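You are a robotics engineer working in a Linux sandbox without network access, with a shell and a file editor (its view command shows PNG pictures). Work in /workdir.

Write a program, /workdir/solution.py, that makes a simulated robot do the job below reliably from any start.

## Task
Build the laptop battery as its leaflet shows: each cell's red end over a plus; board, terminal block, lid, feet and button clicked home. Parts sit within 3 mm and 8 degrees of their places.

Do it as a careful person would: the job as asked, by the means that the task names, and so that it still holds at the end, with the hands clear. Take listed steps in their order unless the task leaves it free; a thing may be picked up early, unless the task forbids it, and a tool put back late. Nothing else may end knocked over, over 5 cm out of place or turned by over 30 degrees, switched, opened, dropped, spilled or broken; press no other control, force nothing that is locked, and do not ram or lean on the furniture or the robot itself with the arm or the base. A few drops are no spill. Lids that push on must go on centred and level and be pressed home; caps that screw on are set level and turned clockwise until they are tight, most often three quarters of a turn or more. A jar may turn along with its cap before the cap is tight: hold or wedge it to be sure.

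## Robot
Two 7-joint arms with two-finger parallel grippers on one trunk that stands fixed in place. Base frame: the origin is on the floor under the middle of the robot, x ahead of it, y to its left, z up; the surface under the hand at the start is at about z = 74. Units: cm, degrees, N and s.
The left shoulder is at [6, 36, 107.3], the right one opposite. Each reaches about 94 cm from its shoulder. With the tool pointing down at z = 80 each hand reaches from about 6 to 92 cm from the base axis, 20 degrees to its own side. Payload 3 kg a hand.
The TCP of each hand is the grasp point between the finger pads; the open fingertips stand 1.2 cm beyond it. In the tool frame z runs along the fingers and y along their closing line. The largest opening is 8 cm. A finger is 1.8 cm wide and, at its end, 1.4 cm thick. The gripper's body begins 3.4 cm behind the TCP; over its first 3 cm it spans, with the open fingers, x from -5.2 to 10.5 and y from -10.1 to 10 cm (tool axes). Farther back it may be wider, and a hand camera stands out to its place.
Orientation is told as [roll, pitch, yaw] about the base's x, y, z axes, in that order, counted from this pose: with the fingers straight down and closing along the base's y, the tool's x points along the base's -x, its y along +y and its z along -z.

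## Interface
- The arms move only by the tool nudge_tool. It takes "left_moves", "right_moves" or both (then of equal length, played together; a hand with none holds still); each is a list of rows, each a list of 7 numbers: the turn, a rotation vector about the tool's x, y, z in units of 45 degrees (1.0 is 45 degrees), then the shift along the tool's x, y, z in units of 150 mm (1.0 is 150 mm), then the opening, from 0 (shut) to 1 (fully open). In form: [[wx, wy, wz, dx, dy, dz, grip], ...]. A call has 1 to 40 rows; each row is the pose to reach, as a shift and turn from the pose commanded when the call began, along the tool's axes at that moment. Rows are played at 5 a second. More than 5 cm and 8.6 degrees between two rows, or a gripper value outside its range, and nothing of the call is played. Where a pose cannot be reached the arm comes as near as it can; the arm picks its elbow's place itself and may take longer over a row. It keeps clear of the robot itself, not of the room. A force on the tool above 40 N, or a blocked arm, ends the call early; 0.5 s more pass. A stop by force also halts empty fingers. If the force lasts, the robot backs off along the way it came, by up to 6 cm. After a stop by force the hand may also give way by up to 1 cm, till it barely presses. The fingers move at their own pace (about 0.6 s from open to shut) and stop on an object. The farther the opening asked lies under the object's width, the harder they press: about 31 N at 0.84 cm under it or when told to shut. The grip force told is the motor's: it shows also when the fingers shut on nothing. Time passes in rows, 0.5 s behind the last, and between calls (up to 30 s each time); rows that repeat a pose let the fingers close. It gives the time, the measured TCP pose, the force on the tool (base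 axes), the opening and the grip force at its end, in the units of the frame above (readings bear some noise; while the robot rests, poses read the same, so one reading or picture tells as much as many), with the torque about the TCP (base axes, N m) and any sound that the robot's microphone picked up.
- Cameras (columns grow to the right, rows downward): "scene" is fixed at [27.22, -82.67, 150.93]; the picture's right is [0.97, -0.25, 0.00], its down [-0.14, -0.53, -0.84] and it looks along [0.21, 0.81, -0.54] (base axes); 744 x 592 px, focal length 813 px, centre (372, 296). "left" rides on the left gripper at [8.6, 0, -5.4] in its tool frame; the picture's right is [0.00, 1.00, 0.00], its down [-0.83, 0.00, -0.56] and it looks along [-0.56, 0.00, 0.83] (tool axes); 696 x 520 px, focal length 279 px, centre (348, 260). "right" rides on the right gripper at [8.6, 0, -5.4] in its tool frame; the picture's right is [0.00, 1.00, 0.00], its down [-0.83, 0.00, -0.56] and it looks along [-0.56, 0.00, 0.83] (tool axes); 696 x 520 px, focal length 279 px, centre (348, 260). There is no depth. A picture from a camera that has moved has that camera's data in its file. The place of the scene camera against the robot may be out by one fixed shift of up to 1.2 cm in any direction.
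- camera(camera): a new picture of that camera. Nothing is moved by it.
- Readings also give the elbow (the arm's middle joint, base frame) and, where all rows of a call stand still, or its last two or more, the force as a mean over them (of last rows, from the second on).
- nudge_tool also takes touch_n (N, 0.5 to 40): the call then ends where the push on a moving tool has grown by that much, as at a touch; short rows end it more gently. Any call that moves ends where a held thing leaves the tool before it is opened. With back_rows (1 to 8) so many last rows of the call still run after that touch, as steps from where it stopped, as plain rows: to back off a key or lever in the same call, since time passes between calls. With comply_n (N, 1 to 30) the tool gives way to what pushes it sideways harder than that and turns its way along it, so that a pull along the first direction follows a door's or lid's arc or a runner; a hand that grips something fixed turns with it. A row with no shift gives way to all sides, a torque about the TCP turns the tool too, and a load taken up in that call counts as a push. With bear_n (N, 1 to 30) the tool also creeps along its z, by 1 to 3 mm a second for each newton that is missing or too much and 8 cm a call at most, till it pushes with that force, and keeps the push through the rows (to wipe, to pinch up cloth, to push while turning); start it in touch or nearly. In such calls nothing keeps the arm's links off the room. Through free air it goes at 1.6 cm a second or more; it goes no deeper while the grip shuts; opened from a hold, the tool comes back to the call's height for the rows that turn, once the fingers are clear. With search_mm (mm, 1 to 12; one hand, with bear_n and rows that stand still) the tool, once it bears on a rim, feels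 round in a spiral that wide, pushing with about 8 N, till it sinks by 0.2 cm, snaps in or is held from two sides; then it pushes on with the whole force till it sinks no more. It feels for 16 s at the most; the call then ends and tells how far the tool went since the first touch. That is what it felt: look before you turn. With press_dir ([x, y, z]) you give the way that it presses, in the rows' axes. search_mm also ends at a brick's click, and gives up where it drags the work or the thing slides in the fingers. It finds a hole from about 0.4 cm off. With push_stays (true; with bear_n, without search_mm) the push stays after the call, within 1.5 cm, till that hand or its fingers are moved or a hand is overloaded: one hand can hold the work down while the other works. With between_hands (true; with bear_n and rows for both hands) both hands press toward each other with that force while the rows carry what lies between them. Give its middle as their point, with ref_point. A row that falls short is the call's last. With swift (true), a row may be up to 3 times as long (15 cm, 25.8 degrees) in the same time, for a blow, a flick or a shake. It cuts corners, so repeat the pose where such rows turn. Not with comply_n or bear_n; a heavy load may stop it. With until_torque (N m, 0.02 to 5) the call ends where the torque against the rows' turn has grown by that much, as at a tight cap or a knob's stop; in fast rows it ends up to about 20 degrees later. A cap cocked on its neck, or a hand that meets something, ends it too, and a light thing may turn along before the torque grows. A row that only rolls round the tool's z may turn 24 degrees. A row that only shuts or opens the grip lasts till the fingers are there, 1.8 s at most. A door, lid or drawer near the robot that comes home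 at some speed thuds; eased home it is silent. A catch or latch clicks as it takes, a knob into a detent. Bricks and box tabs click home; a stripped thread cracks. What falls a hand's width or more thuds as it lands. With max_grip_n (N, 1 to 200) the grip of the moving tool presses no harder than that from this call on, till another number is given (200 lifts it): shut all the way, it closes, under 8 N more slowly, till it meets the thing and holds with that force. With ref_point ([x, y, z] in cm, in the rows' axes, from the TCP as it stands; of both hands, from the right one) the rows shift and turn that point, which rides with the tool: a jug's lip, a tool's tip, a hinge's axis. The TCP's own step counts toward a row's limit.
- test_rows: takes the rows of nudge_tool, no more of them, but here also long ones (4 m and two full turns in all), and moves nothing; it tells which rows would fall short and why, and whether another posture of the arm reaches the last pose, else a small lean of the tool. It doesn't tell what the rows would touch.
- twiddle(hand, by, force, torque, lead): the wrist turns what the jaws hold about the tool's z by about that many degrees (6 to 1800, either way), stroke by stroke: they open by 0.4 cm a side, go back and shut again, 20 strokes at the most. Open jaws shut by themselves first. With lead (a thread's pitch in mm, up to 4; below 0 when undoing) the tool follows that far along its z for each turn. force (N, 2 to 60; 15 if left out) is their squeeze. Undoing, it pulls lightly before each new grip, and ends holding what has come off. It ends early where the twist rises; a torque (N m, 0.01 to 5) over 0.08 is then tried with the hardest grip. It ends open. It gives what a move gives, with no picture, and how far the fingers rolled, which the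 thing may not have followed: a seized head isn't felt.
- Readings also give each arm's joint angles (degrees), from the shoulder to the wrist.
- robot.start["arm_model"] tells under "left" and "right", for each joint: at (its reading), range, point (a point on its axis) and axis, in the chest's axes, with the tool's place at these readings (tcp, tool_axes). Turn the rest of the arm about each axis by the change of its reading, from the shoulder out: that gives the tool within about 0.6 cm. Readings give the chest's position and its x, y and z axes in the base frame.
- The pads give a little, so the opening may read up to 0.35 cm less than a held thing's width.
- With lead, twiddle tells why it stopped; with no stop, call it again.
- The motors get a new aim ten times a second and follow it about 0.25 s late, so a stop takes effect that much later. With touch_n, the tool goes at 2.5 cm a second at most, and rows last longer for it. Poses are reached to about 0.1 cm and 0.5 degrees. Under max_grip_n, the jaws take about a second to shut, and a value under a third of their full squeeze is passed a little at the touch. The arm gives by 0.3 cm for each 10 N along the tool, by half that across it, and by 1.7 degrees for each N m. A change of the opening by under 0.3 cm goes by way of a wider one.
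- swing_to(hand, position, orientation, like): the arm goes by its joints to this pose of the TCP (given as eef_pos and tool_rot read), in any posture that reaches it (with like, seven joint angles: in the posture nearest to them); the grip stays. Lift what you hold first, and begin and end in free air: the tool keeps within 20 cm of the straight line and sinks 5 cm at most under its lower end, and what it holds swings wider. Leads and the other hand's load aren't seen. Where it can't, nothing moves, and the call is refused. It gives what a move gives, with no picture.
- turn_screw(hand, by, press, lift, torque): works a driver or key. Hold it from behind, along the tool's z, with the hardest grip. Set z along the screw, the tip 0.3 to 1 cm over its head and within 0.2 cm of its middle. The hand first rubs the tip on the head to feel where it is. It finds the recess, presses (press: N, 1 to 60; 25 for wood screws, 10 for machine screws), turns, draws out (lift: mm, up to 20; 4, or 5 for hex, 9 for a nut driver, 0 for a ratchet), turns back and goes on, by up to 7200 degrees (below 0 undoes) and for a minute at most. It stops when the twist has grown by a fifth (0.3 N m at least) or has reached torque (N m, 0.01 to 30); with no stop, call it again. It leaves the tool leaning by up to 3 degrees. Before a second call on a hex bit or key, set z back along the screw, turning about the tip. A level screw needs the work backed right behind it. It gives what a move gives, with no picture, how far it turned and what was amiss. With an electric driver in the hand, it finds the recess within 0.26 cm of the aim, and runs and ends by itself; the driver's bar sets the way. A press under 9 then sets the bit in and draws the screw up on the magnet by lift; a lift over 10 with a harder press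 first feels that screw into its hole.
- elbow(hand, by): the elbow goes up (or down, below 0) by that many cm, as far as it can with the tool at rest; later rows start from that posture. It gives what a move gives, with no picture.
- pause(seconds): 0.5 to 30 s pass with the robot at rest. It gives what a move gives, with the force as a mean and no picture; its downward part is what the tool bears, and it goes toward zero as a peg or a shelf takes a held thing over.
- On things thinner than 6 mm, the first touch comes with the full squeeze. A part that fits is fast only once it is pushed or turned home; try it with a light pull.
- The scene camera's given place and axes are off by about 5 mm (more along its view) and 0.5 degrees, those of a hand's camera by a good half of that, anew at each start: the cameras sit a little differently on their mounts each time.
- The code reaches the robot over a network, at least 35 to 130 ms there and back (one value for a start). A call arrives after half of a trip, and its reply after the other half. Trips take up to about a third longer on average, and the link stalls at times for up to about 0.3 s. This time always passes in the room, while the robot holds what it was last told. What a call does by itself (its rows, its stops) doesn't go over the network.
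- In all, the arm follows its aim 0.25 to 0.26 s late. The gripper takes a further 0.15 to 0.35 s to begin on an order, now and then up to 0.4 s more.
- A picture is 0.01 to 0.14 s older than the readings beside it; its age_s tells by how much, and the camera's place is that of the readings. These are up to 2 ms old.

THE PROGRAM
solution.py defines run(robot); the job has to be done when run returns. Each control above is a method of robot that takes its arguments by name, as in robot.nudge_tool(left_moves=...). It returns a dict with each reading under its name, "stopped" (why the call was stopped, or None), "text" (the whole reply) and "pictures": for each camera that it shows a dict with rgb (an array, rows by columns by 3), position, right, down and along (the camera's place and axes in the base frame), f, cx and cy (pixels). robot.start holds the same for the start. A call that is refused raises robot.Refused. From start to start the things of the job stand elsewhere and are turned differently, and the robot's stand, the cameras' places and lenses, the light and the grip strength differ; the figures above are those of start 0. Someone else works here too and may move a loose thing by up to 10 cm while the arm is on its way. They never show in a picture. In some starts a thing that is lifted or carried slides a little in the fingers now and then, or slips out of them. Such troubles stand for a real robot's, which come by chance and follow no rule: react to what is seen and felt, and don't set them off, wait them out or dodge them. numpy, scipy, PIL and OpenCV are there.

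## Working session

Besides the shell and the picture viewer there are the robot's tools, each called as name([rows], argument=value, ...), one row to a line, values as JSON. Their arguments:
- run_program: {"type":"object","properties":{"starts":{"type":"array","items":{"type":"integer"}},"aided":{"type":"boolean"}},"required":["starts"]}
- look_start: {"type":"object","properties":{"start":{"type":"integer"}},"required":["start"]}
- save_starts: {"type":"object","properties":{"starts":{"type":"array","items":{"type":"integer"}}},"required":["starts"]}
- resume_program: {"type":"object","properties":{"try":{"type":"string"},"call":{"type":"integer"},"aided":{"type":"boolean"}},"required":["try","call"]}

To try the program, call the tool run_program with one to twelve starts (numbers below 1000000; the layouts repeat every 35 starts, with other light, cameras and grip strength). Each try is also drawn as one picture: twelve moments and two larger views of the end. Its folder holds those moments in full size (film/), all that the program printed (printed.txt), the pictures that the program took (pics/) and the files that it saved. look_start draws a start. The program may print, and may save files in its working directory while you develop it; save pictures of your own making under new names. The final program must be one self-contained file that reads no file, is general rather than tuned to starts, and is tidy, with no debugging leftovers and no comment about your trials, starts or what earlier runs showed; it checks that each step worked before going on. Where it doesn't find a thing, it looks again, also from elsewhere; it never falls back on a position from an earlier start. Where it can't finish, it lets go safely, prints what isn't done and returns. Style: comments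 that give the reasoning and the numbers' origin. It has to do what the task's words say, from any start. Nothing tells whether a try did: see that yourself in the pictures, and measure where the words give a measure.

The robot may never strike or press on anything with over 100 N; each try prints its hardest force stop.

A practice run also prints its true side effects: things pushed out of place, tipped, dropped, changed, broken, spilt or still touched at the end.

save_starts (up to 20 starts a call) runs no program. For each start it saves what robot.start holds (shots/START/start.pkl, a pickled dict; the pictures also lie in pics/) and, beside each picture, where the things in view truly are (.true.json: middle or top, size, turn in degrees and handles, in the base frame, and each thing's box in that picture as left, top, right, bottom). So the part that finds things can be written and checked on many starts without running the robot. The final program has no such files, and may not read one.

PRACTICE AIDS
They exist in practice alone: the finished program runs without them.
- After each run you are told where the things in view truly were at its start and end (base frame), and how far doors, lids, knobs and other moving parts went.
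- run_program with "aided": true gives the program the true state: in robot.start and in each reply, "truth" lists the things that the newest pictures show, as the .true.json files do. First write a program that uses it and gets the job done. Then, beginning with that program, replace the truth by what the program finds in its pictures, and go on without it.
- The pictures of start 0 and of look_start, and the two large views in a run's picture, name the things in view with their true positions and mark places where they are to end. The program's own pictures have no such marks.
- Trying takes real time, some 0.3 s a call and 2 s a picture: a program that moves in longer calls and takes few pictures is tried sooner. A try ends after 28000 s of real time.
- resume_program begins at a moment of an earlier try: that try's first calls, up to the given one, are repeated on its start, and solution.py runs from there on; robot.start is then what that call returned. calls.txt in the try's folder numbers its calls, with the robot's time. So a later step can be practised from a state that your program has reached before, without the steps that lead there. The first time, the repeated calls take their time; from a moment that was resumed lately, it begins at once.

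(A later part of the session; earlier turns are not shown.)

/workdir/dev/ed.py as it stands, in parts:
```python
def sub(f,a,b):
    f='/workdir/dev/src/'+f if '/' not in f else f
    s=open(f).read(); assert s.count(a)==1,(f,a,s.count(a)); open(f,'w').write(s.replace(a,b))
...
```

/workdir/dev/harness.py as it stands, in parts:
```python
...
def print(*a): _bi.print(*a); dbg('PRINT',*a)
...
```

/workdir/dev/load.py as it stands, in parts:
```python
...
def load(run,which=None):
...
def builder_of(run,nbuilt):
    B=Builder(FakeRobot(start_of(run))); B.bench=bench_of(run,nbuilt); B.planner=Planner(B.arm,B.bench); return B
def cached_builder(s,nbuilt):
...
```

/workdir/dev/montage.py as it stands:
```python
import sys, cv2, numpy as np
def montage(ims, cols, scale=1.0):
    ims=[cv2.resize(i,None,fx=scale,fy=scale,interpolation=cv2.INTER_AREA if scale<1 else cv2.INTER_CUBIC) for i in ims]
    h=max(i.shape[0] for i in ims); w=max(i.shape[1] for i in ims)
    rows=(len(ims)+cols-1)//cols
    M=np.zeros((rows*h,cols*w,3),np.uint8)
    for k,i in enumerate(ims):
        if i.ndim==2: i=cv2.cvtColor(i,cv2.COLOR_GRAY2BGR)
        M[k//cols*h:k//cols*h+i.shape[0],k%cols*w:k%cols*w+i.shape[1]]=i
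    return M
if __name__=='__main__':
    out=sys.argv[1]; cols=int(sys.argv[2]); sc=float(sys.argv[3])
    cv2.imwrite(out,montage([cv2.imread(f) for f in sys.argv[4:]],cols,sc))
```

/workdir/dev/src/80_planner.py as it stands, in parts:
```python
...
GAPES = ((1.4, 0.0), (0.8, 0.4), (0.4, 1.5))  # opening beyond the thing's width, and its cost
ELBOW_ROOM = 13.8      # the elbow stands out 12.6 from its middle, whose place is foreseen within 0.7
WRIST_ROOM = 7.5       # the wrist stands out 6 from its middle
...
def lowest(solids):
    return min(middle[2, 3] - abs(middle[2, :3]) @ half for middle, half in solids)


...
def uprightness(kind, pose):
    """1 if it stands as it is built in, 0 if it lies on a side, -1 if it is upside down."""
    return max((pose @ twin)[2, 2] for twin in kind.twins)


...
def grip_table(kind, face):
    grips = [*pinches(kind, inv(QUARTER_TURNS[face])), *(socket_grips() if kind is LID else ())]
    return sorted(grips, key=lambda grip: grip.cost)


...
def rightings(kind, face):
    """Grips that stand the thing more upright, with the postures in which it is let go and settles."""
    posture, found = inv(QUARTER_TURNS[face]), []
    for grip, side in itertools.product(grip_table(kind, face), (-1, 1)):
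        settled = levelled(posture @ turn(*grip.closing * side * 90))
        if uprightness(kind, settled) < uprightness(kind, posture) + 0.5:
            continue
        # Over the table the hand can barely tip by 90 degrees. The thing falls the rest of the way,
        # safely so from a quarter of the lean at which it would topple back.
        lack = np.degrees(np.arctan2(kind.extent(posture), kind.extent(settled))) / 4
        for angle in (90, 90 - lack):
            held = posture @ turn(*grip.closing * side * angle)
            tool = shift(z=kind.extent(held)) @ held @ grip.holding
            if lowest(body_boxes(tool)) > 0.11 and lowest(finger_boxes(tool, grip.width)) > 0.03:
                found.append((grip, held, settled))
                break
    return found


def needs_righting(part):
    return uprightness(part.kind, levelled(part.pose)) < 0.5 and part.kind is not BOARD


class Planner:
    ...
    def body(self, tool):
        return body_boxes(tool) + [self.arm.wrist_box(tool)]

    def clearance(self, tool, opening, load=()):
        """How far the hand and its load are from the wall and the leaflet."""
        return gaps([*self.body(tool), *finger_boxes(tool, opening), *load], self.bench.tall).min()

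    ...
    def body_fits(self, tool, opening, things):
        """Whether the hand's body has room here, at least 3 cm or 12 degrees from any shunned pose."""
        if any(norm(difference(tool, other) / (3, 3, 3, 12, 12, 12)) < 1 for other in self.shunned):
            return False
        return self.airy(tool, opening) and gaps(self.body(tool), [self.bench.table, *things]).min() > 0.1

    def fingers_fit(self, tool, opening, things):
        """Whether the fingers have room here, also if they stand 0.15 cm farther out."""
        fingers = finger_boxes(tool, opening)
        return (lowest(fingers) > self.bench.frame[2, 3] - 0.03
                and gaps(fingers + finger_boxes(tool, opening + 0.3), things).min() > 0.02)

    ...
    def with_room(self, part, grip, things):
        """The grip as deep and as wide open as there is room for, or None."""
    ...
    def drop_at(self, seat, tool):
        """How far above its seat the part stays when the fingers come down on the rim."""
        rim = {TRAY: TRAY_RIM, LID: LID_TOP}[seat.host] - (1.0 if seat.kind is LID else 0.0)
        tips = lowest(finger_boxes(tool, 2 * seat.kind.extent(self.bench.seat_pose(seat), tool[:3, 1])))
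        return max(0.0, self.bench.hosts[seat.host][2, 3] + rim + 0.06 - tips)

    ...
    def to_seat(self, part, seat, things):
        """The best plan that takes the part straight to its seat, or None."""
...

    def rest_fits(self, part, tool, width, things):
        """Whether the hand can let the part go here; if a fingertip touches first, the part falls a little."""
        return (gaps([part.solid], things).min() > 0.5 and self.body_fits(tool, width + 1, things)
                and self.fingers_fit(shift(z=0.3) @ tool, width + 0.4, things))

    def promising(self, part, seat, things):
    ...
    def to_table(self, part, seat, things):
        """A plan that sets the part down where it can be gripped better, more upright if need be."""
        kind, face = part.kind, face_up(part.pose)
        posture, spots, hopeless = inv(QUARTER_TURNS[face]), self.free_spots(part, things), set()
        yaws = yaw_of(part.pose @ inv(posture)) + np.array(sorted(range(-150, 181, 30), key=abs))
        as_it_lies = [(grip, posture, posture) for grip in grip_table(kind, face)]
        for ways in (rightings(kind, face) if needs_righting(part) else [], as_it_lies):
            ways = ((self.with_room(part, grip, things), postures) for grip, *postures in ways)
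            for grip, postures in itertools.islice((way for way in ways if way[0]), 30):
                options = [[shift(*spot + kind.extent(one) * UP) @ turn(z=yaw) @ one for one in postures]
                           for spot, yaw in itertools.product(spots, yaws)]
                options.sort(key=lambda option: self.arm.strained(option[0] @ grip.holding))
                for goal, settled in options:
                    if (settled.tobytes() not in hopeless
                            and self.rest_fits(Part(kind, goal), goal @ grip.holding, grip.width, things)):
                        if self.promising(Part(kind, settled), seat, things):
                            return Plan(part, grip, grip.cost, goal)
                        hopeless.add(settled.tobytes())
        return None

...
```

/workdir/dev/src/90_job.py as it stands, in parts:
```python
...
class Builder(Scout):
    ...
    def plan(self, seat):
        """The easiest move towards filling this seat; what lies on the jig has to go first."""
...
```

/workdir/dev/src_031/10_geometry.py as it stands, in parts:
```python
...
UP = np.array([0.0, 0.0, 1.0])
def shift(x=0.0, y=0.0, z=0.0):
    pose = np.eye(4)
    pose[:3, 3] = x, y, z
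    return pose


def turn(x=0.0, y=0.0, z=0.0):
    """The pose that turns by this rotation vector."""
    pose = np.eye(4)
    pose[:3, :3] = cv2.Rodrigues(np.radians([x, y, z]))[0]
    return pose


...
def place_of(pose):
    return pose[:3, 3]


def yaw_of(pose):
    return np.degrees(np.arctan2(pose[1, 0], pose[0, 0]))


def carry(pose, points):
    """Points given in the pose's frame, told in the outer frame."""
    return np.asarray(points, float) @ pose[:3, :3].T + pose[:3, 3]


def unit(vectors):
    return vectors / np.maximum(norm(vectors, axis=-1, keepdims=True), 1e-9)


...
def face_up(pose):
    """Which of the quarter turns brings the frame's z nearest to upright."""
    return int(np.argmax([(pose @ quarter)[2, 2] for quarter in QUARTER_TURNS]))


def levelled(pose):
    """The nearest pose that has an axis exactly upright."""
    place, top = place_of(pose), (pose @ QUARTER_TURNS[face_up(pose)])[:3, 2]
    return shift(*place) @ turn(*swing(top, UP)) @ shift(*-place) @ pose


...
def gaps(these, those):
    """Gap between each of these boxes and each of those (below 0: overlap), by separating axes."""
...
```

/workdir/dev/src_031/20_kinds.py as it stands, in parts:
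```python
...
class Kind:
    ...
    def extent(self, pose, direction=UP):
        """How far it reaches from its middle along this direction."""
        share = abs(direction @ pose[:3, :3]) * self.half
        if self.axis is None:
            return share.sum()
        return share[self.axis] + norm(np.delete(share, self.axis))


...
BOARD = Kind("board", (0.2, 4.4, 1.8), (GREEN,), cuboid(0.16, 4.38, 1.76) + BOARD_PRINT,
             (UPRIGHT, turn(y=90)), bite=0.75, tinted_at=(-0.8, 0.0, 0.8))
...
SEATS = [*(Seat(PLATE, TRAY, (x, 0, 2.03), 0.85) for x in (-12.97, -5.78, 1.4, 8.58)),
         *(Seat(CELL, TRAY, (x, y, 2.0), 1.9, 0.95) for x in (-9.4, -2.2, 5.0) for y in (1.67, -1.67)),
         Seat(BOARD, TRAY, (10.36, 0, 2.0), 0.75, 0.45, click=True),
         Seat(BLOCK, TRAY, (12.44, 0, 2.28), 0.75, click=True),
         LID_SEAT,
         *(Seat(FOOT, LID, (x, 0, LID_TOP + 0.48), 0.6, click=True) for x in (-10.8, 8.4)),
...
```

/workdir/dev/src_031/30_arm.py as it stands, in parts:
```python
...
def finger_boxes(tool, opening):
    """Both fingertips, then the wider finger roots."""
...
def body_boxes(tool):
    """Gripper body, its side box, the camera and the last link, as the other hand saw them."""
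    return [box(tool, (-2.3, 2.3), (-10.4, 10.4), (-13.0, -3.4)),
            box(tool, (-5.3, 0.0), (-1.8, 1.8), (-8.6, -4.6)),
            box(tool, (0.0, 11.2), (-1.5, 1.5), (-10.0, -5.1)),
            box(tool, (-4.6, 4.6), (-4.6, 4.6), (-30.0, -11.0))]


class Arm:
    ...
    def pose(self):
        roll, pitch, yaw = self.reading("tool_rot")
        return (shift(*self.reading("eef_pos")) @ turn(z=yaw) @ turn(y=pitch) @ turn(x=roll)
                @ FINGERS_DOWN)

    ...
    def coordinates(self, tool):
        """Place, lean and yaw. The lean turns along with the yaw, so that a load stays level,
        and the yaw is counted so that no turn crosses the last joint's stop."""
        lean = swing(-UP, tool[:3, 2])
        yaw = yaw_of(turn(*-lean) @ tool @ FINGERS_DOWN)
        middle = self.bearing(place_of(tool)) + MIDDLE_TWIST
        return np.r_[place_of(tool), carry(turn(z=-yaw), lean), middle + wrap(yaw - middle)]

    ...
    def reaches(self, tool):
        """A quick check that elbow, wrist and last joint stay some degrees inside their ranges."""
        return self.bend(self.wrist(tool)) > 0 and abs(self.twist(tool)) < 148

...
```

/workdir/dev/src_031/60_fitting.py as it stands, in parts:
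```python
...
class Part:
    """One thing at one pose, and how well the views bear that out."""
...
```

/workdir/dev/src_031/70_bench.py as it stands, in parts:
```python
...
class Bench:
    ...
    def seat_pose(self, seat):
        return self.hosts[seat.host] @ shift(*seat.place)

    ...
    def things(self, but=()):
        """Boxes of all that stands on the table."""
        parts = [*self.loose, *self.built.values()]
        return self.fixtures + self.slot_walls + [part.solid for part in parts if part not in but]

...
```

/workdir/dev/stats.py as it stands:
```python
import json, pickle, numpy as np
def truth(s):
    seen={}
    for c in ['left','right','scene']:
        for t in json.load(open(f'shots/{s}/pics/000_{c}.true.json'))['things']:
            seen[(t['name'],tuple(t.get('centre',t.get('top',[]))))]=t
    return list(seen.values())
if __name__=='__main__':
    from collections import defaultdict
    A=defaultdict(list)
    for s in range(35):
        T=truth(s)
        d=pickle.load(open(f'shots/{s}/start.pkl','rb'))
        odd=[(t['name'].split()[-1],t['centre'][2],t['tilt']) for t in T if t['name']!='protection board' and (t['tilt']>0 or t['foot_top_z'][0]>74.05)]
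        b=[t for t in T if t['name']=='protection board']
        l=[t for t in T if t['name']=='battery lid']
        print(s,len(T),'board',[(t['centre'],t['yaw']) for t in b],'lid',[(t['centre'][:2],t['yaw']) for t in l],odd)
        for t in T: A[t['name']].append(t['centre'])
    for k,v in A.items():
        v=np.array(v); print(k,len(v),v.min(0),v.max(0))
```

```bash
cd /workdir; for s in 39 44 49 52 55 61 41; do echo == $s; sed -n '/INJECT board/,$p' runs/034_start$s/log.txt | grep -E "^(PLAN|EXAMINED|PRINT|INJECT|THERE board)" | cut -c1-150 | head -9; done; python - <<'E'
import glob,re,collections
C=collections.Counter(); n=0; first=collections.Counter()
for f in sorted(glob.glob('runs/0*/log.txt')):
    t=open(f).read()
    if 'INJECT' in t or 'PLAN board' not in t: continue
    n+=1; last=None; k=0
    for l in t.split('\n'):
        if l.startswith('PLAN'): last=re.match(r'PLAN ([a-z ]+)',l).group(1).strip(); k+=1
        if 'left the tool' in l and l.startswith('  .'): C[last]+=1; first[k]+=1; (last=='board') and print(f,l[:150])
print(n,C,sorted(first.items()))
E
```

```text
== 39
INJECT board 0.59
PRINT Looking again, as the hand did not arrive (the held thing left the tool).
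EXAMINED lid [60.11  2.72 74.67] 0.84 [60.11  2.74 74.65] [-0. -0.  1.] 0.86
EXAMINED board [43.49  5.47 74.83] 0.6 [43.53  5.45 74.78] [-0.12 -0.99  0.01] 0.62
PLAN board False 6 [43.53  5.45 76.11 -0.   -0.    0.   -0.  ] 0.0
THERE board False 1 0.3 [-0.03 -0.05  0.01  0.15 -0.05  0.17] 0.7 0.4 True
EXAMINED board [43.03  5.38 74.84] 0.6 [43.01  5.38 74.86] [-0.12 -0.99 -0.03] 0.67
PLAN board False 6 [43.01  5.38 76.19 -0.   -0.    0.    0.  ] 0.0
THERE board False 1 0.3 [ 0.02 -0.01  0.    0.03 -0.11  0.03] 0.69 0.47 True
== 44
INJECT board 0.49
PRINT Looking again, as the hand did not arrive (the held thing left the tool).
EXAMINED board [56.93 12.24 74.13] 0.55 [56.95 12.25 74.19] [-0. -1.  0.] 0.66
PLAN board False 6 [ 56.95  12.25  75.52   0.     0.     0.   -90.  ] 0.0
THERE board False 1 0.3 [-0.01 -0.02  0.01 -0.01  0.16  0.09] 0.65 0.42 True
EXAMINED board [55.01 12.08 74.17] 0.59 [55.   12.07 74.15] [-0.01 -1.   -0.  ] 0.68
PLAN board False 6 [ 55.    12.07  75.48  -0.     0.     0.   -90.  ] 0.0
THERE board False 1 0.3 [-0.03 -0.01  0.05 -0.04 -0.    0.02] 0.7 0.41 True
EXAMINED board [53.22 11.88 74.16] 0.59 [53.2  11.88 74.16] [-0.01 -1.   -0.  ] 0.64
== 49
INJECT board 0.77
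PRINT Looking again, as the hand did not arrive (the held thing left the tool).
EXAMINED board [59.26  9.22 75.24] 0.59 [59.25  9.21 75.2 ] [-0.59 -0.74 -0.32] 0.61
PLAN board False 6 [58.96  9.21 76.8   0.   25.    0.   -0.  ] 0.0
THERE board False 1 0.3 [-0.01  0.    0.02 -0.04  0.02 -0.01] 0.71 0.78 True
EXAMINED board [59.04  9.3  75.18] 0.59 [59.05  9.32 75.11] [-0.6  -0.72 -0.34] 0.56
PLAN board False 6 [59.05  9.32 76.44 -0.   -0.    0.    0.  ] 0.0
THERE board False 1 0.3 [-0.01  0.01  0.01  0.12 -0.04  0.1 ] 0.73 0.62 True
PRINT Looking again, as the fingertips did not come down on the board.
== 52
INJECT board 0.16
PRINT Looking again, as the hand did not arrive (the held thing left the tool).
EXAMINED board [41.52 24.52 74.15] 0.58 [41.54 24.54 74.22] [-0.31  0.95 -0.  ] 0.65
PLAN board False 6 [41.54 24.54 75.55 -0.    0.    0.   -0.  ] 0.0
THERE board False 1 0.3 [-0.01  0.05  0.02 -0.07 -0.04 -0.17] 0.72 0.51 True
EXAMINED board [40.5  24.47 74.15] 0.57 [40.48 24.48 74.19] [-0.35  0.94 -0.  ] 0.65
PLAN board False 6 [40.48 24.48 75.52  0.   -0.    0.    0.  ] 0.0
THERE board False 1 0.3 [-0.01 -0.02 -0.01  0.17  0.01 -0.14] 0.7 0.55 True
EXAMINED board [39.46 24.12 74.18] 0.57 [39.45 24.13 74.21] [-0.36  0.93 -0.  ] 0.64
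== 55
INJECT board 0.11
PRINT Looking again, as the hand did not arrive (the held thing left the tool).
EXAMINED board [48.48  6.39 74.73] 0.6 [48.48  6.4  74.73] [-0.05  1.    0.01] 0.65
PLAN board False 6 [ 48.48   6.4   76.06  -0.     0.     0.   -90.  ] 0.0
THERE board False 1 0.3 [ 0.01 -0.01  0.03  0.05 -0.14 -0.01] 0.7 0.44 True
EXAMINED board [43.76  6.12 74.75] 0.6 [43.77  6.11 74.76] [-0.05  1.    0.  ] 0.65
PLAN board False 6 [ 43.77   6.11  76.09   0.     0.     0.   -90.  ] 0.0
THERE board False 1 0.3 [ 0.01 -0.02  0.04 -0.14 -0.08  0.02] 0.72 0.49 True
EXAMINED board [48.14  5.96 74.74] 0.62 [48.14  5.96 74.73] [-0.04  1.    0.  ] 0.66
== 61
INJECT board 0.02
PRINT Looking again, as the hand did not arrive (the held thing left the tool).
EXAMINED board [46.99  9.45 74.68] 0.53 [46.98  8.97 74.72] [ 0.02  1.   -0.  ] 0.61
PLAN board False 6 [ 46.98   8.97  76.05   0.    -0.     0.   -90.  ] 0.0
THERE board False 1 0.3 [ 0.01 -0.01  0.04 -0.13 -0.13  0.04] 0.66 0.38 True
EXAMINED board [42.9   8.71 74.65] 0.58 [42.89  8.72 74.62] [ 0.01  1.   -0.  ] 0.6
PLAN board False 6 [42.89  8.72 75.95 -0.   -0.    0.   30.  ] 0.0
THERE board False 1 0.3 [-0.03  0.02 -0.02  0.07 -0.18  0.06] 0.65 0.47 True
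EXAMINED board [41.31  9.06 74.44] 0.59 [41.3   9.06 74.46] [-0.  1.  0.] 0.61
== 41
INJECT board 0.97
PRINT Looking again, as the hand did not arrive (the held thing left the tool).
EXAMINED board [62.42  5.45 76.14] 0.55 [62.41  5.44 76.12] [-0.03 -1.    0.  ] 0.53
EXAMINED board [65.21 10.83 78.73] 0.43 [64.78 10.79 78.59] [ 0.31 -0.    0.95] 0.3
EXAMINED board [61.93 11.33 77.4 ] 0.37
EXAMINED board [64.43  5.39 76.08] 0.24 [62.4   5.44 76.14] [-0.03 -1.    0.01] 0.62
PLAN board False 6 [ 62.4    5.44  77.47  -0.     0.     0.   -90.  ] 0.0
THERE board False 1 0.3 [ 0.01  0.01 -0.04  0.14  0.04  0.  ] 0.63 0.54 True
EXAMINED board [65.26 10.2  78.18] 0.3 [65.1   9.97 78.04] [-0.05 -0.01  1.  ] 0.34
120 Counter({'cell': 44, 'contact plate': 15, 'lid': 14, 'button': 3, 'terminal block': 2, 'foot': 1}) [(1, 2), (2, 2), (3, 6), (4, 4), (5, 5), (6, 2), (7, 9), (8, 2), (9, 3), (10, 4), (11, 5), (12, 7), (13, 2), (14, 5), (15, 1), (16, 4), (17, 5), (18, 6), (19, 2), (20, 2), (21, 1)]
```

```bash
cd /workdir && export OMP_NUM_THREADS=1; for f in $(grep -l "INJECT board" runs/*/log.txt); do echo "$f $(sed -n '/INJECT board/,$p' $f | grep -c 'PLAN board True') $(sed -n '/INJECT board/,$p' $f | grep -c 'PLAN terminal') $(sed -n '/INJECT board/,$p' $f | grep 'PLAN board True' | head -1 | cut -c1-110)"; done; cat > /tmp/t3.py <<'E'
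exec(open('dev/load.py').read())
B=builder_of('runs/034_start44',10); b,P=B.bench,B.planner; seat=SEATS[10]; th=b.things()
p=Part(BOARD,shift(52,-2,b.frame[2,3]+0.17)@turn(z=-90)@turn(y=90))
goals=[b.seat_pose(seat)@t for t in BOARD.twins]
for g in grip_table(BOARD,face_up(p.pose)):
    for goal in goals[:2]:
        tool=goal@g.tool
        if g.exact and tool[2,2]<-0.45 and g.opening<4.5:
            drop=P.drop_at(seat,tool); t2=shift(z=drop)@tool
            nb=[o.solid for o in b.built.values()]
            print('cost %.1f'%g.cost,B.arm.coordinates(p.pose@g.tool)[[0,1,2,4,6]],'room',P.with_room(p,g,th) is not None,'->',carry(inv(b.frame),place_of(tool)),B.arm.coordinates(tool)[[4,6]],'drop %.2f'%drop,'reach',B.arm.reaches(t2),'clear %.1f'%P.clearance(t2,4.9),'body %.2f'%gaps(P.body(t2),[b.table,*th]).min(),'fing %.2f'%gaps(finger_boxes(t2,4.4),nb).min())
E
python /tmp/t3.py
```

```text
runs/019_start12/log.txt 9 0 PLAN board True 0.5 [62.84 23.39 78.54 -0.41 -5.07  0.    0.47] 4.4
runs/019_start32/log.txt 0 0 
runs/019_start4/log.txt 4 0 PLAN board True 0.25 [47.78 18.58 78.3   0.12 -7.11  0.   -0.48] 4.4
runs/034_start39/log.txt 0 0 
runs/034_start41/log.txt 8 0 PLAN board True 0.42 [61.43 18.26 78.67  1.05  8.7   0.   -0.01] 4.4
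runs/034_start44/log.txt 0 0 
runs/034_start49/log.txt 0 0 
runs/034_start52/log.txt 0 0 
runs/034_start55/log.txt 0 0 
runs/034_start61/log.txt 0 0 
cost 2.6 [ 52.    -1.94  75.63 -31.    90.  ] room False -> [8.89 0.   1.94] [59.   89.95] drop 1.46 reach False clear 10.8 body -1.19 fing -0.40
cost 2.6 [ 52.    -1.94  75.63 -31.    90.  ] room False -> [11.83  0.    1.94] [ 59.   -90.05] drop 1.46 reach True clear 10.3 body 1.23 fing 1.56
cost 2.8 [ 52.    -1.93  75.63  33.   -90.  ] room True -> [8.89 0.   1.93] [-57.   -90.05] drop 1.49 reach True clear 10.8 body -4.30 fing -0.40
cost 2.8 [ 52.    -1.93  75.63  33.   -90.  ] room True -> [11.83 -0.    1.93] [-57.    89.95] drop 1.49 reach False clear 10.3 body -3.20 fing 1.54
cost 3.4 [ 52.    -1.71  75.63 -31.    90.  ] room False -> [8.89 0.   1.71] [59.   89.95] drop 1.69 reach False clear 10.8 body -1.19 fing -0.40
cost 3.4 [ 52.    -1.71  75.63 -31.    90.  ] room False -> [11.83  0.    1.71] [ 59.   -90.05] drop 1.69 reach True clear 10.3 body 1.23 fing 1.56
cost 3.4 [ 52.    -2.18  75.63 -31.    90.  ] room False -> [8.89 0.   2.18] [59.   89.95] drop 1.22 reach False clear 10.8 body -1.19 fing -0.40
cost 3.4 [ 52.    -2.18  75.63 -31.    90.  ] room False -> [11.83  0.    2.18] [ 59.   -90.05] drop 1.22 reach True clear 10.3 body 1.23 fing 1.56
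cost 3.5 [ 52.    -2.16  75.62  42.   -90.  ] room True -> [8.9  0.   2.16] [-48.   -90.05] drop 1.33 reach True clear 11.0 body -2.52 fing -0.40
cost 3.5 [ 52.    -2.16  75.62  42.   -90.  ] room True -> [11.82  0.    2.16] [-48.    89.95] drop 1.33 reach False clear 10.5 body -1.42 fing 1.48
cost 3.5 [ 52.    -2.17  75.63  33.   -90.  ] room True -> [8.89 0.   2.17] [-57.   -90.05] drop 1.25 reach True clear 10.8 body -4.30 fing -0.40
cost 3.5 [ 52.    -2.17  75.63  33.   -90.  ] room True -> [11.83 -0.    2.17] [-57.    89.95] drop 1.25 reach False clear 10.3 body -3.20 fing 1.54
cost 3.5 [ 52.    -1.7   75.63  33.   -90.  ] room True -> [8.89 0.   1.7 ] [-57.   -90.05] drop 1.72 reach True clear 10.8 body -4.30 fing -0.40
cost 3.5 [ 52.    -1.7   75.63  33.   -90.  ] room True -> [11.83 -0.    1.7 ] [-57.    89.95] drop 1.72 reach False clear 10.3 body -3.20 fing 1.54
cost 4.1 [ 52.    -1.49  75.63 -31.    90.  ] room False -> [8.89 0.   1.49] [59.   89.95] drop 1.91 reach False clear 10.8 body -1.19 fing -0.40
cost 4.1 [ 52.    -1.49  75.63 -31.    90.  ] room False -> [11.83  0.    1.49] [ 59.   -90.05] drop 1.91 reach True clear 10.3 body 1.23 fing 1.56
cost 4.1 [ 52.    -2.39  75.63 -31.    90.  ] room False -> [8.89 0.   2.39] [59.   89.95] drop 1.01 reach False clear 10.8 body -1.19 fing -0.40
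cost 4.1 [ 52.    -2.39  75.63 -31.    90.  ] room False -> [11.83  0.    2.39] [ 59.   -90.05] drop 1.01 reach True clear 10.3 body 1.23 fing 1.56
cost 4.2 [ 52.    -2.38  75.63  33.   -90.  ] room True -> [8.89 0.   2.38] [-57.   -90.05] drop 1.04 reach True clear 10.8 body -4.30 fing -0.40
cost 4.2 [ 52.    -2.38  75.63  33.   -90.  ] room True -> [11.83 -0.    2.38] [-57.    89.95] drop 1.04 reach False clear 10.3 body -3.20 fing 1.54
cost 4.2 [ 52.    -1.48  75.63  33.   -90.  ] room True -> [8.89 0.   1.48] [-57.   -90.05] drop 1.94 reach True clear 10.8 body -4.30 fing -0.40
cost 4.2 [ 52.    -1.48  75.63  33.   -90.  ] room True -> [11.83 -0.    1.48] [-57.    89.95] drop 1.94 reach False clear 10.3 body -3.20 fing 1.54
cost 4.2 [ 52.    -2.39  75.58  51.   -90.  ] room True -> [8.94 0.   2.39] [-39.   -90.05] drop 1.13 reach True clear 11.3 body -1.35 fing -0.40
cost 4.2 [ 52.    -2.39  75.58  51.   -90.  ] room True -> [11.78  0.    2.39] [-39.    89.95] drop 1.13 reach False clear 10.9 body 0.44 fing 1.48
cost 4.3 [ 52.    -2.4   75.62  42.   -90.  ] room True -> [8.9 0.  2.4] [-48.   -90.05] drop 1.09 reach True clear 11.0 body -2.52 fing -0.40
cost 4.3 [ 52.    -2.4   75.62  42.   -90.  ] room True -> [11.82  0.    2.4 ] [-48.    89.95] drop 1.09 reach False clear 10.5 body -1.42 fing 1.48
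cost 4.3 [ 52.    -1.93  75.62  42.   -90.  ] room True -> [8.9  0.   1.93] [-48.   -90.05] drop 1.56 reach True clear 11.0 body -2.52 fing -0.40
cost 4.3 [ 52.    -1.93  75.62  42.   -90.  ] room True -> [11.82  0.    1.93] [-48.    89.95] drop 1.56 reach False clear 10.5 body -1.42 fing 1.48
cost 4.7 [ 52.    -1.3   75.63 -31.    90.  ] room False -> [8.89 0.   1.3 ] [59.   89.95] drop 2.11 reach False clear 10.8 body -1.19 fing -0.40
cost 4.7 [ 52.    -1.3   75.63 -31.    90.  ] room False -> [11.83  0.    1.3 ] [ 59.   -90.05] drop 2.11 reach True clear 10.3 body 1.23 fing 1.56
cost 4.7 [ 52.    -2.59  75.63 -31.    90.  ] room False -> [8.89 0.   2.59] [59.   89.95] drop 0.81 reach False clear 10.8 body -1.19 fing -0.40
cost 4.7 [ 52.    -2.59  75.63 -31.    90.  ] room False -> [11.83  0.    2.59] [ 59.   -90.05] drop 0.81 reach True clear 10.3 body 1.23 fing 1.56
cost 4.9 [ 52.    -2.58  75.63  33.   -90.  ] room True -> [8.89 0.   2.58] [-57.   -90.05] drop 0.84 reach True clear 10.8 body -4.30 fing -0.40
cost 4.9 [ 52.    -2.58  75.63  33.   -90.  ] room True -> [11.83 -0.    2.58] [-57.    89.95] drop 0.84 reach False clear 10.3 body -3.20 fing 1.54
cost 4.9 [ 52.    -1.29  75.63  33.   -90.  ] room True -> [8.89 0.   1.29] [-57.   -90.05] drop 2.13 reach True clear 10.8 body -4.30 fing -0.40
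cost 4.9 [ 52.    -1.29  75.63  33.   -90.  ] room True -> [11.83 -0.    1.29] [-57.    89.95] drop 2.13 reach False clear 10.3 body -3.20 fing 1.54
cost 5.0 [ 52.    -2.61  75.62  42.   -90.  ] room True -> [8.9  0.   2.61] [-48.   -90.05] drop 0.88 reach True clear 11.0 body -2.52 fing -0.40
cost 5.0 [ 52.    -2.61  75.62  42.   -90.  ] room True -> [11.82  0.    2.61] [-48.    89.95] drop 0.88 reach False clear 10.5 body -1.42 fing 1.48
cost 5.0 [ 52.    -1.71  75.62  42.   -90.  ] room True -> [8.9  0.   1.71] [-48.   -90.05] drop 1.78 reach True clear 11.0 body -2.52 fing -0.40
cost 5.0 [ 52.    -1.71  75.62  42.   -90.  ] room True -> [11.82  0.    1.71] [-48.    89.95] drop 1.78 reach False clear 10.5 body -1.42 fing 1.48
cost 5.0 [ 52.    -2.62  75.58  51.   -90.  ] room True -> [8.94 0.   2.62] [-39.   -90.05] drop 0.90 reach True clear 11.3 body -1.35 fing -0.40
cost 5.0 [ 52.    -2.62  75.58  51.   -90.  ] room True -> [11.78  0.    2.62] [-39.    89.95] drop 0.90 reach False clear 10.9 body 0.44 fing 1.48
cost 5.0 [ 52.    -2.15  75.58  51.   -90.  ] room True -> [8.94 0.   2.15] [-39.   -90.05] drop 1.37 reach True clear 11.3 body -1.35 fing -0.40
cost 5.0 [ 52.    -2.15  75.58  51.   -90.  ] room True -> [11.78  0.    2.15] [-39.    89.95] drop 1.37 reach False clear 10.9 body 0.44 fing 1.48
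cost 5.3 [ 52.    -1.13  75.63 -31.    90.  ] room False -> [8.89 0.   1.13] [59.   89.95] drop 2.27 reach False clear 10.8 body -1.19 fing -0.40
cost 5.3 [ 52.    -1.13  75.63 -31.    90.  ] room False -> [11.83  0.    1.13] [ 59.   -90.05] drop 2.27 reach True clear 10.3 body 1.23 fing 1.56
cost 5.3 [ 52.    -2.75  75.63 -31.    90.  ] room False -> [8.89 0.   2.75] [59.   89.95] drop 0.65 reach False clear 10.8 body -1.19 fing -0.40
cost 5.3 [ 52.    -2.75  75.63 -31.    90.  ] room False -> [11.83  0.    2.75] [ 59.   -90.05] drop 0.65 reach True clear 10.3 body 1.23 fing 1.56
cost 5.5 [ 52.    -2.74  75.63  33.   -90.  ] room True -> [8.89 0.   2.74] [-57.   -90.05] drop 0.68 reach True clear 10.8 body -4.30 fing -0.40
cost 5.5 [ 52.    -2.74  75.63  33.   -90.  ] room True -> [11.83 -0.    2.74] [-57.    89.95] drop 0.68 reach False clear 10.3 body -3.20 fing 1.54
cost 5.5 [ 52.    -1.12  75.63  33.   -90.  ] room True -> [8.89 0.   1.12] [-57.   -90.05] drop 2.30 reach True clear 10.8 body -4.30 fing -0.40
cost 5.5 [ 52.    -1.12  75.63  33.   -90.  ] room True -> [11.83 -0.    1.12] [-57.    89.95] drop 2.30 reach False clear 10.3 body -3.20 fing 1.54
cost 5.7 [ 52.    -2.81  75.62  42.   -90.  ] room True -> [8.9  0.   2.81] [-48.   -90.05] drop 0.68 reach True clear 11.0 body -2.52 fing -0.40
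cost 5.7 [ 52.    -2.81  75.62  42.   -90.  ] room True -> [11.82  0.    2.81] [-48.    89.95] drop 0.68 reach False clear 10.5 body -1.42 fing 1.48
cost 5.7 [ 52.    -1.51  75.62  42.   -90.  ] room True -> [8.9  0.   1.51] [-48.   -90.05] drop 1.97 reach True clear 11.0 body -2.52 fing -0.40
cost 5.7 [ 52.    -1.51  75.62  42.   -90.  ] room True -> [11.82  0.    1.51] [-48.    89.95] drop 1.97 reach False clear 10.5 body -1.42 fing 1.48
cost 5.8 [ 52.    -2.84  75.58  51.   -90.  ] room True -> [8.94 0.   2.84] [-39.   -90.05] drop 0.68 reach True clear 11.3 body -1.35 fing -0.40
cost 5.8 [ 52.    -2.84  75.58  51.   -90.  ] room True -> [11.78  0.    2.84] [-39.    89.95] drop 0.68 reach False clear 10.9 body 0.44 fing 1.48
cost 5.8 [ 52.    -1.94  75.58  51.   -90.  ] room True -> [8.94 0.   1.94] [-39.   -90.05] drop 1.58 reach True clear 11.3 body -1.35 fing -0.40
cost 5.8 [ 52.    -1.94  75.58  51.   -90.  ] room True -> [11.78  0.    1.94] [-39.    89.95] drop 1.58 reach False clear 10.9 body 0.44 fing 1.48
cost 6.2 [ 52.    -2.97  75.62  42.   -90.  ] room True -> [8.9  0.   2.97] [-48.   -90.05] drop 0.52 reach True clear 11.0 body -2.52 fing -0.40
cost 6.2 [ 52.    -2.97  75.62  42.   -90.  ] room True -> [11.82  0.    2.97] [-48.    89.95] drop 0.52 reach False clear 10.5 body -1.42 fing 1.48
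cost 6.2 [ 52.    -1.35  75.62  42.   -90.  ] room True -> [8.9  0.   1.35] [-48.   -90.05] drop 2.14 reach True clear 11.0 body -2.52 fing -0.40
cost 6.2 [ 52.    -1.35  75.62  42.   -90.  ] room True -> [11.82  0.    1.35] [-48.    89.95] drop 2.14 reach False clear 10.5 body -1.42 fing 1.48
cost 6.4 [ 52.    -3.04  75.58  51.   -90.  ] room True -> [8.94 0.   3.04] [-39.   -90.05] drop 0.48 reach True clear 11.3 body -1.35 fing -0.40
cost 6.4 [ 52.    -3.04  75.58  51.   -90.  ] room True -> [11.78  0.    3.04] [-39.    89.95] drop 0.48 reach False clear 10.9 body 0.44 fing 1.48
cost 6.4 [ 52.    -1.74  75.58  51.   -90.  ] room True -> [8.94 0.   1.74] [-39.   -90.05] drop 1.78 reach True clear 11.3 body -1.35 fing -0.40
cost 6.4 [ 52.    -1.74  75.58  51.   -90.  ] room True -> [11.78  0.    1.74] [-39.    89.95] drop 1.78 reach False clear 10.9 body 0.44 fing 1.48
cost 7.0 [ 52.    -3.2   75.58  51.   -90.  ] room True -> [8.94 0.   3.2 ] [-39.   -90.05] drop 0.32 reach True clear 11.3 body -1.35 fing -0.40
cost 7.0 [ 52.    -3.2   75.58  51.   -90.  ] room True -> [11.78  0.    3.2 ] [-39.    89.95] drop 0.32 reach False clear 10.9 body 0.44 fing 1.48
cost 7.0 [ 52.    -1.58  75.58  51.   -90.  ] room True -> [8.94 0.   1.58] [-39.   -90.05] drop 1.94 reach True clear 11.3 body -1.35 fing -0.40
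cost 7.0 [ 52.    -1.58  75.58  51.   -90.  ] room True -> [11.78  0.    1.58] [-39.    89.95] drop 1.94 reach False clear 10.9 body 0.44 fing 1.48
```

```bash
cd /workdir && export OMP_NUM_THREADS=1 && cp -r dev/src dev/src_034 && cat > /tmp/e.py <<'E'
exec(open('dev/ed.py').read())
sub('80_planner.py',"""        for angle in (90, 90 - lack):
            held = posture @ turn(*grip.closing * side * angle)
            tool = shift(z=kind.extent(held)) @ held @ grip.holding
            if lowest(body_boxes(tool)) > 0.11 and lowest(finger_boxes(tool, grip.width)) > 0.03:
                found.append((grip, held, settled))
                break
""","""        for angle in BOARD_SLOPES if kind is BOARD else (90, 90 - lack):
            held = posture @ turn(*grip.closing * side * angle)
            tool = shift(z=kind.extent(held)) @ held @ grip.holding
            if lowest(body_boxes(tool)) > 0.11 and lowest(finger_boxes(tool, grip.width)) > 0.03:
                found.append((grip, held, held if kind is BOARD else settled))
                break
""")
sub('80_planner.py',"""    return uprightness(part.kind, levelled(part.pose)) < 0.5 and part.kind is not BOARD
""","""    return uprightness(part.kind, levelled(part.pose)) < 0.5
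""")
sub('80_planner.py',"""ELBOW_ROOM = 13.8 ""","""BOARD_SLOPES = (64,)   # too thin to stand, the board is leant on the jig's edge
ELBOW_ROOM = 13.8 """)
sub('80_planner.py',"""    def rest_fits(self, part, tool, width, things):
        \"\"\"Whether the hand can let the part go here; if a fingertip touches first, the part falls a little.\"\"\"
        return (gaps([part.solid], things).min() > 0.5 and self.body_fits(tool, width + 1, things)
                and self.fingers_fit(shift(z=0.3) @ tool, width + 0.4, things))
""","""    def leaning_spots(self, posture):
        \"\"\"Frames on the table in which a board in this posture leans on the jig's edge with its chips.\"\"\"
        x, y, _ = self.bench.jig[1]
        facing = turn(z=-yaw_of(posture @ turn(y=-90)))
        edges = [(180, x, 0), *((90, y, along) for along in (-8, -4, 0, 4, 8))]
        return [self.bench.frame @ turn(z=side) @ shift(-out - 0.25, along) @ facing for side, out, along in edges]

    def rest_fits(self, part, tool, width, things):
        \"\"\"Whether the hand can let the part go here; if a fingertip touches first, the part falls a little.\"\"\"
        return (gaps([part.solid], things).min() > (0.1 if part.kind is BOARD else 0.5)
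                and self.body_fits(tool, width + 1, things)
                and self.fingers_fit(shift(z=0.3) @ tool, width + 0.4, things))
""")
sub('80_planner.py',"""        as_it_lies = [(grip, posture, posture) for grip in grip_table(kind, face)]
""","""        free = [shift(*spot) @ turn(z=yaw) for spot, yaw in itertools.product(spots, yaws)]
        as_it_lies = [(grip, posture, posture) for grip in grip_table(kind, face)]
""")
sub('80_planner.py',"""                options = [[shift(*spot + kind.extent(one) * UP) @ turn(z=yaw) @ one for one in postures]
                           for spot, yaw in itertools.product(spots, yaws)]
""","""                leans = kind is BOARD and postures[0] is not posture
                options = [[frame @ shift(z=kind.extent(one)) @ one for one in postures]
                           for frame in (self.leaning_spots(postures[0]) if leans else free)]
""")
E
python /tmp/e.py; cat > /tmp/t3.py <<'E'
exec(open('dev/load.py').read())
seat=SEATS[10]
print([(len(grip_table(BOARD,f)),len(rightings(BOARD,f))) for f in range(6)])
for s,pl,top in ((39,(43.53,5.45,74.78),(-0.12,-0.99,0)),(44,(56.95,12.25,74.19),(0,-1,0)),(49,(59.25,9.21,75.2),(-0.59,-0.74,-0.32)),(52,(41.54,24.54,74.22),(-0.31,0.95,0)),(55,(48.48,6.4,74.73),(-0.05,1,0)),(61,(46.98,8.97,74.72),(0.02,1,0)),(41,(62.4,5.44,76.14),(-0.03,-1,0))):
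    B=cached_builder(s%35,10); b,P=B.bench,B.planner; th=b.things()
    z=unit(np.array(top,float)); y=unit(np.cross(z,UP)); M=shift(*pl); M[:3,:3]=np.c_[np.cross(y,z),y,z]
    p=Part(BOARD,M); print(s)
    for k in range(4):
        t=time.time(); plan=P.to_seat(p,seat,th) or P.to_table(p,seat,th)
        if not plan: print('   none',time.time()-t); break
        print('  ',bool(plan.seat),'%.1f'%plan.cost,B.arm.coordinates(p.pose@plan.grip.tool),'->',B.arm.coordinates(plan.goal@plan.grip.holding),carry(inv(b.frame),place_of(plan.goal)),plan.goal[:3,2],'%.1f s'%(time.time()-t))
        if plan.seat: break
        p=Part(BOARD,plan.goal)
E
python /tmp/t3.py
```

```text
[(1872, 0), (1872, 567), (1872, 567), (1872, 28), (1872, 28), (1872, 1092)]
39
   False 0.5 [  43.53    5.45   76.02   -0.      0.      0.   -186.91] -> [  43.57   -6.3    75.3    -0.     -0.      0.   -186.91] [21.85 -5.14  0.1 ] [-0.12 -0.99  0.  ] 0.2 s
   False 4.2 [ 43.53  -6.69  75.48   0.    51.     0.   -96.91] -> [ 42.75   7.54  75.78   0.   -13.     0.     0.03] [ 8.   -4.85  0.85] [0.44 0.   0.9 ] 0.2 s
   True 4.9 [44.43  7.54 76.65 -0.   19.    0.    0.03] -> [ 48.7    5.48  77.86   0.    -7.     0.   -89.97] [10.36  0.    2.  ] [0. 0. 1.] 0.1 s
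44
   False 0.0 [  56.95   12.25   75.37   -0.     -0.      0.   -180.  ] -> [  57.17   -6.9    75.27   -0.      0.      0.   -180.  ] [27.46 -6.53  0.1 ] [-0. -1.  0.] 0.1 s
   False 0.0 [  57.17   -6.9    75.27   -0.      0.      0.   -180.  ] -> [  57.17   -6.9    75.27   -0.      0.      0.   -180.  ] [27.46 -6.53  0.1 ] [-0. -1.  0.] 0.1 s
   False 0.0 [  57.17   -6.9    75.27   -0.      0.      0.   -180.  ] -> [  57.17   -6.9    75.27   -0.      0.      0.   -180.  ] [27.46 -6.53  0.1 ] [-0. -1.  0.] 0.1 s
   False 0.0 [  57.17   -6.9    75.27   -0.      0.      0.   -180.  ] -> [  57.17   -6.9    75.27   -0.      0.      0.   -180.  ] [27.46 -6.53  0.1 ] [-0. -1.  0.] 0.1 s
49
   False 1.3 [  58.57    9.27   76.38  -18.68   -0.      0.   -218.57] -> [  58.17   -2.74   75.27   -0.     -0.      0.   -158.57] [23.06 -5.02  0.1 ] [ 0.37 -0.93  0.  ] 0.4 s
   False 0.0 [  58.71   -2.53   75.21   -0.      0.      0.   -158.57] -> [  58.71   -2.53   75.21   -0.      0.      0.   -158.57] [23.06 -5.02  0.1 ] [ 0.37 -0.93  0.  ] 0.1 s
   False 0.0 [  58.71   -2.53   75.21   -0.      0.      0.   -158.57] -> [  58.71   -2.53   75.21   -0.      0.      0.   -158.57] [23.06 -5.02  0.1 ] [ 0.37 -0.93  0.  ] 0.1 s
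   False 0.0 [  58.71   -2.53   75.21   -0.      0.      0.   -158.57] -> [  58.71   -2.53   75.21   -0.      0.      0.   -158.57] [23.06 -5.02  0.1 ] [ 0.37 -0.93  0.  ] 0.1 s
52
   False 4.8 [39.46 23.86 75.5  -0.    7.    0.   18.07] -> [44.47 11.7  75.35  0.    7.    0.   18.07] [23.18 -2.11  0.1 ] [-0.31  0.95  0.  ] 0.8 s
   False 2.6 [ 46.52  12.46  75.42   0.   -13.     0.   -71.93] -> [ 48.67  18.53  75.5   -0.    51.     0.   -90.12] [15.85  0.    0.85] [0.   0.44 0.9 ] 0.1 s
   True 1.3 [ 48.68  20.26  76.22   0.   -13.     0.   -90.12] -> [ 48.69  25.08  77.47  -0.    13.     0.   -90.12] [10.36  0.    2.  ] [0. 0. 1.] 0.0 s
55
   False 2.6 [ 48.48   6.49  76.08  -0.   -13.     0.   -87.14] -> [ 58.74  -1.46  75.49   0.    51.     0.   -89.87] [15.85 -0.    0.85] [-0.    0.44  0.9 ] 0.1 s
   True 1.3 [ 58.74   0.26  76.22  -0.   -13.     0.   -89.87] -> [ 58.73   5.08  77.46   0.    13.     0.   -89.87] [10.36  0.    2.  ] [0. 0. 1.] 0.0 s
61
   False 2.6 [ 46.98   9.06  76.07  -0.   -13.     0.   -91.15] -> [ 58.72  -1.49  75.53   0.    51.     0.   -89.97] [15.85  0.    0.85] [-0.    0.44  0.9 ] 0.1 s
   True 1.3 [ 58.72   0.24  76.25  -0.   -13.     0.   -89.97] -> [ 58.72   5.06  77.5    0.    13.     0.   -89.97] [10.36  0.    2.  ] [0. 0. 1.] 0.0 s
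41
   False 3.5 [ 62.4    5.28  77.6   -0.    42.     0.   -91.72] -> [ 57.6    7.54  75.59   0.   -22.     0.    -0.04] [ 8.   -4.85  0.85] [ 0.44 -0.    0.9 ] 0.2 s
   True 4.9 [59.42  7.54 76.64 -0.   19.    0.   -0.04] -> [ 63.7    5.47  77.86   0.    -7.     0.   -90.04] [10.36  0.    2.  ] [0. 0. 1.] 0.1 s
```

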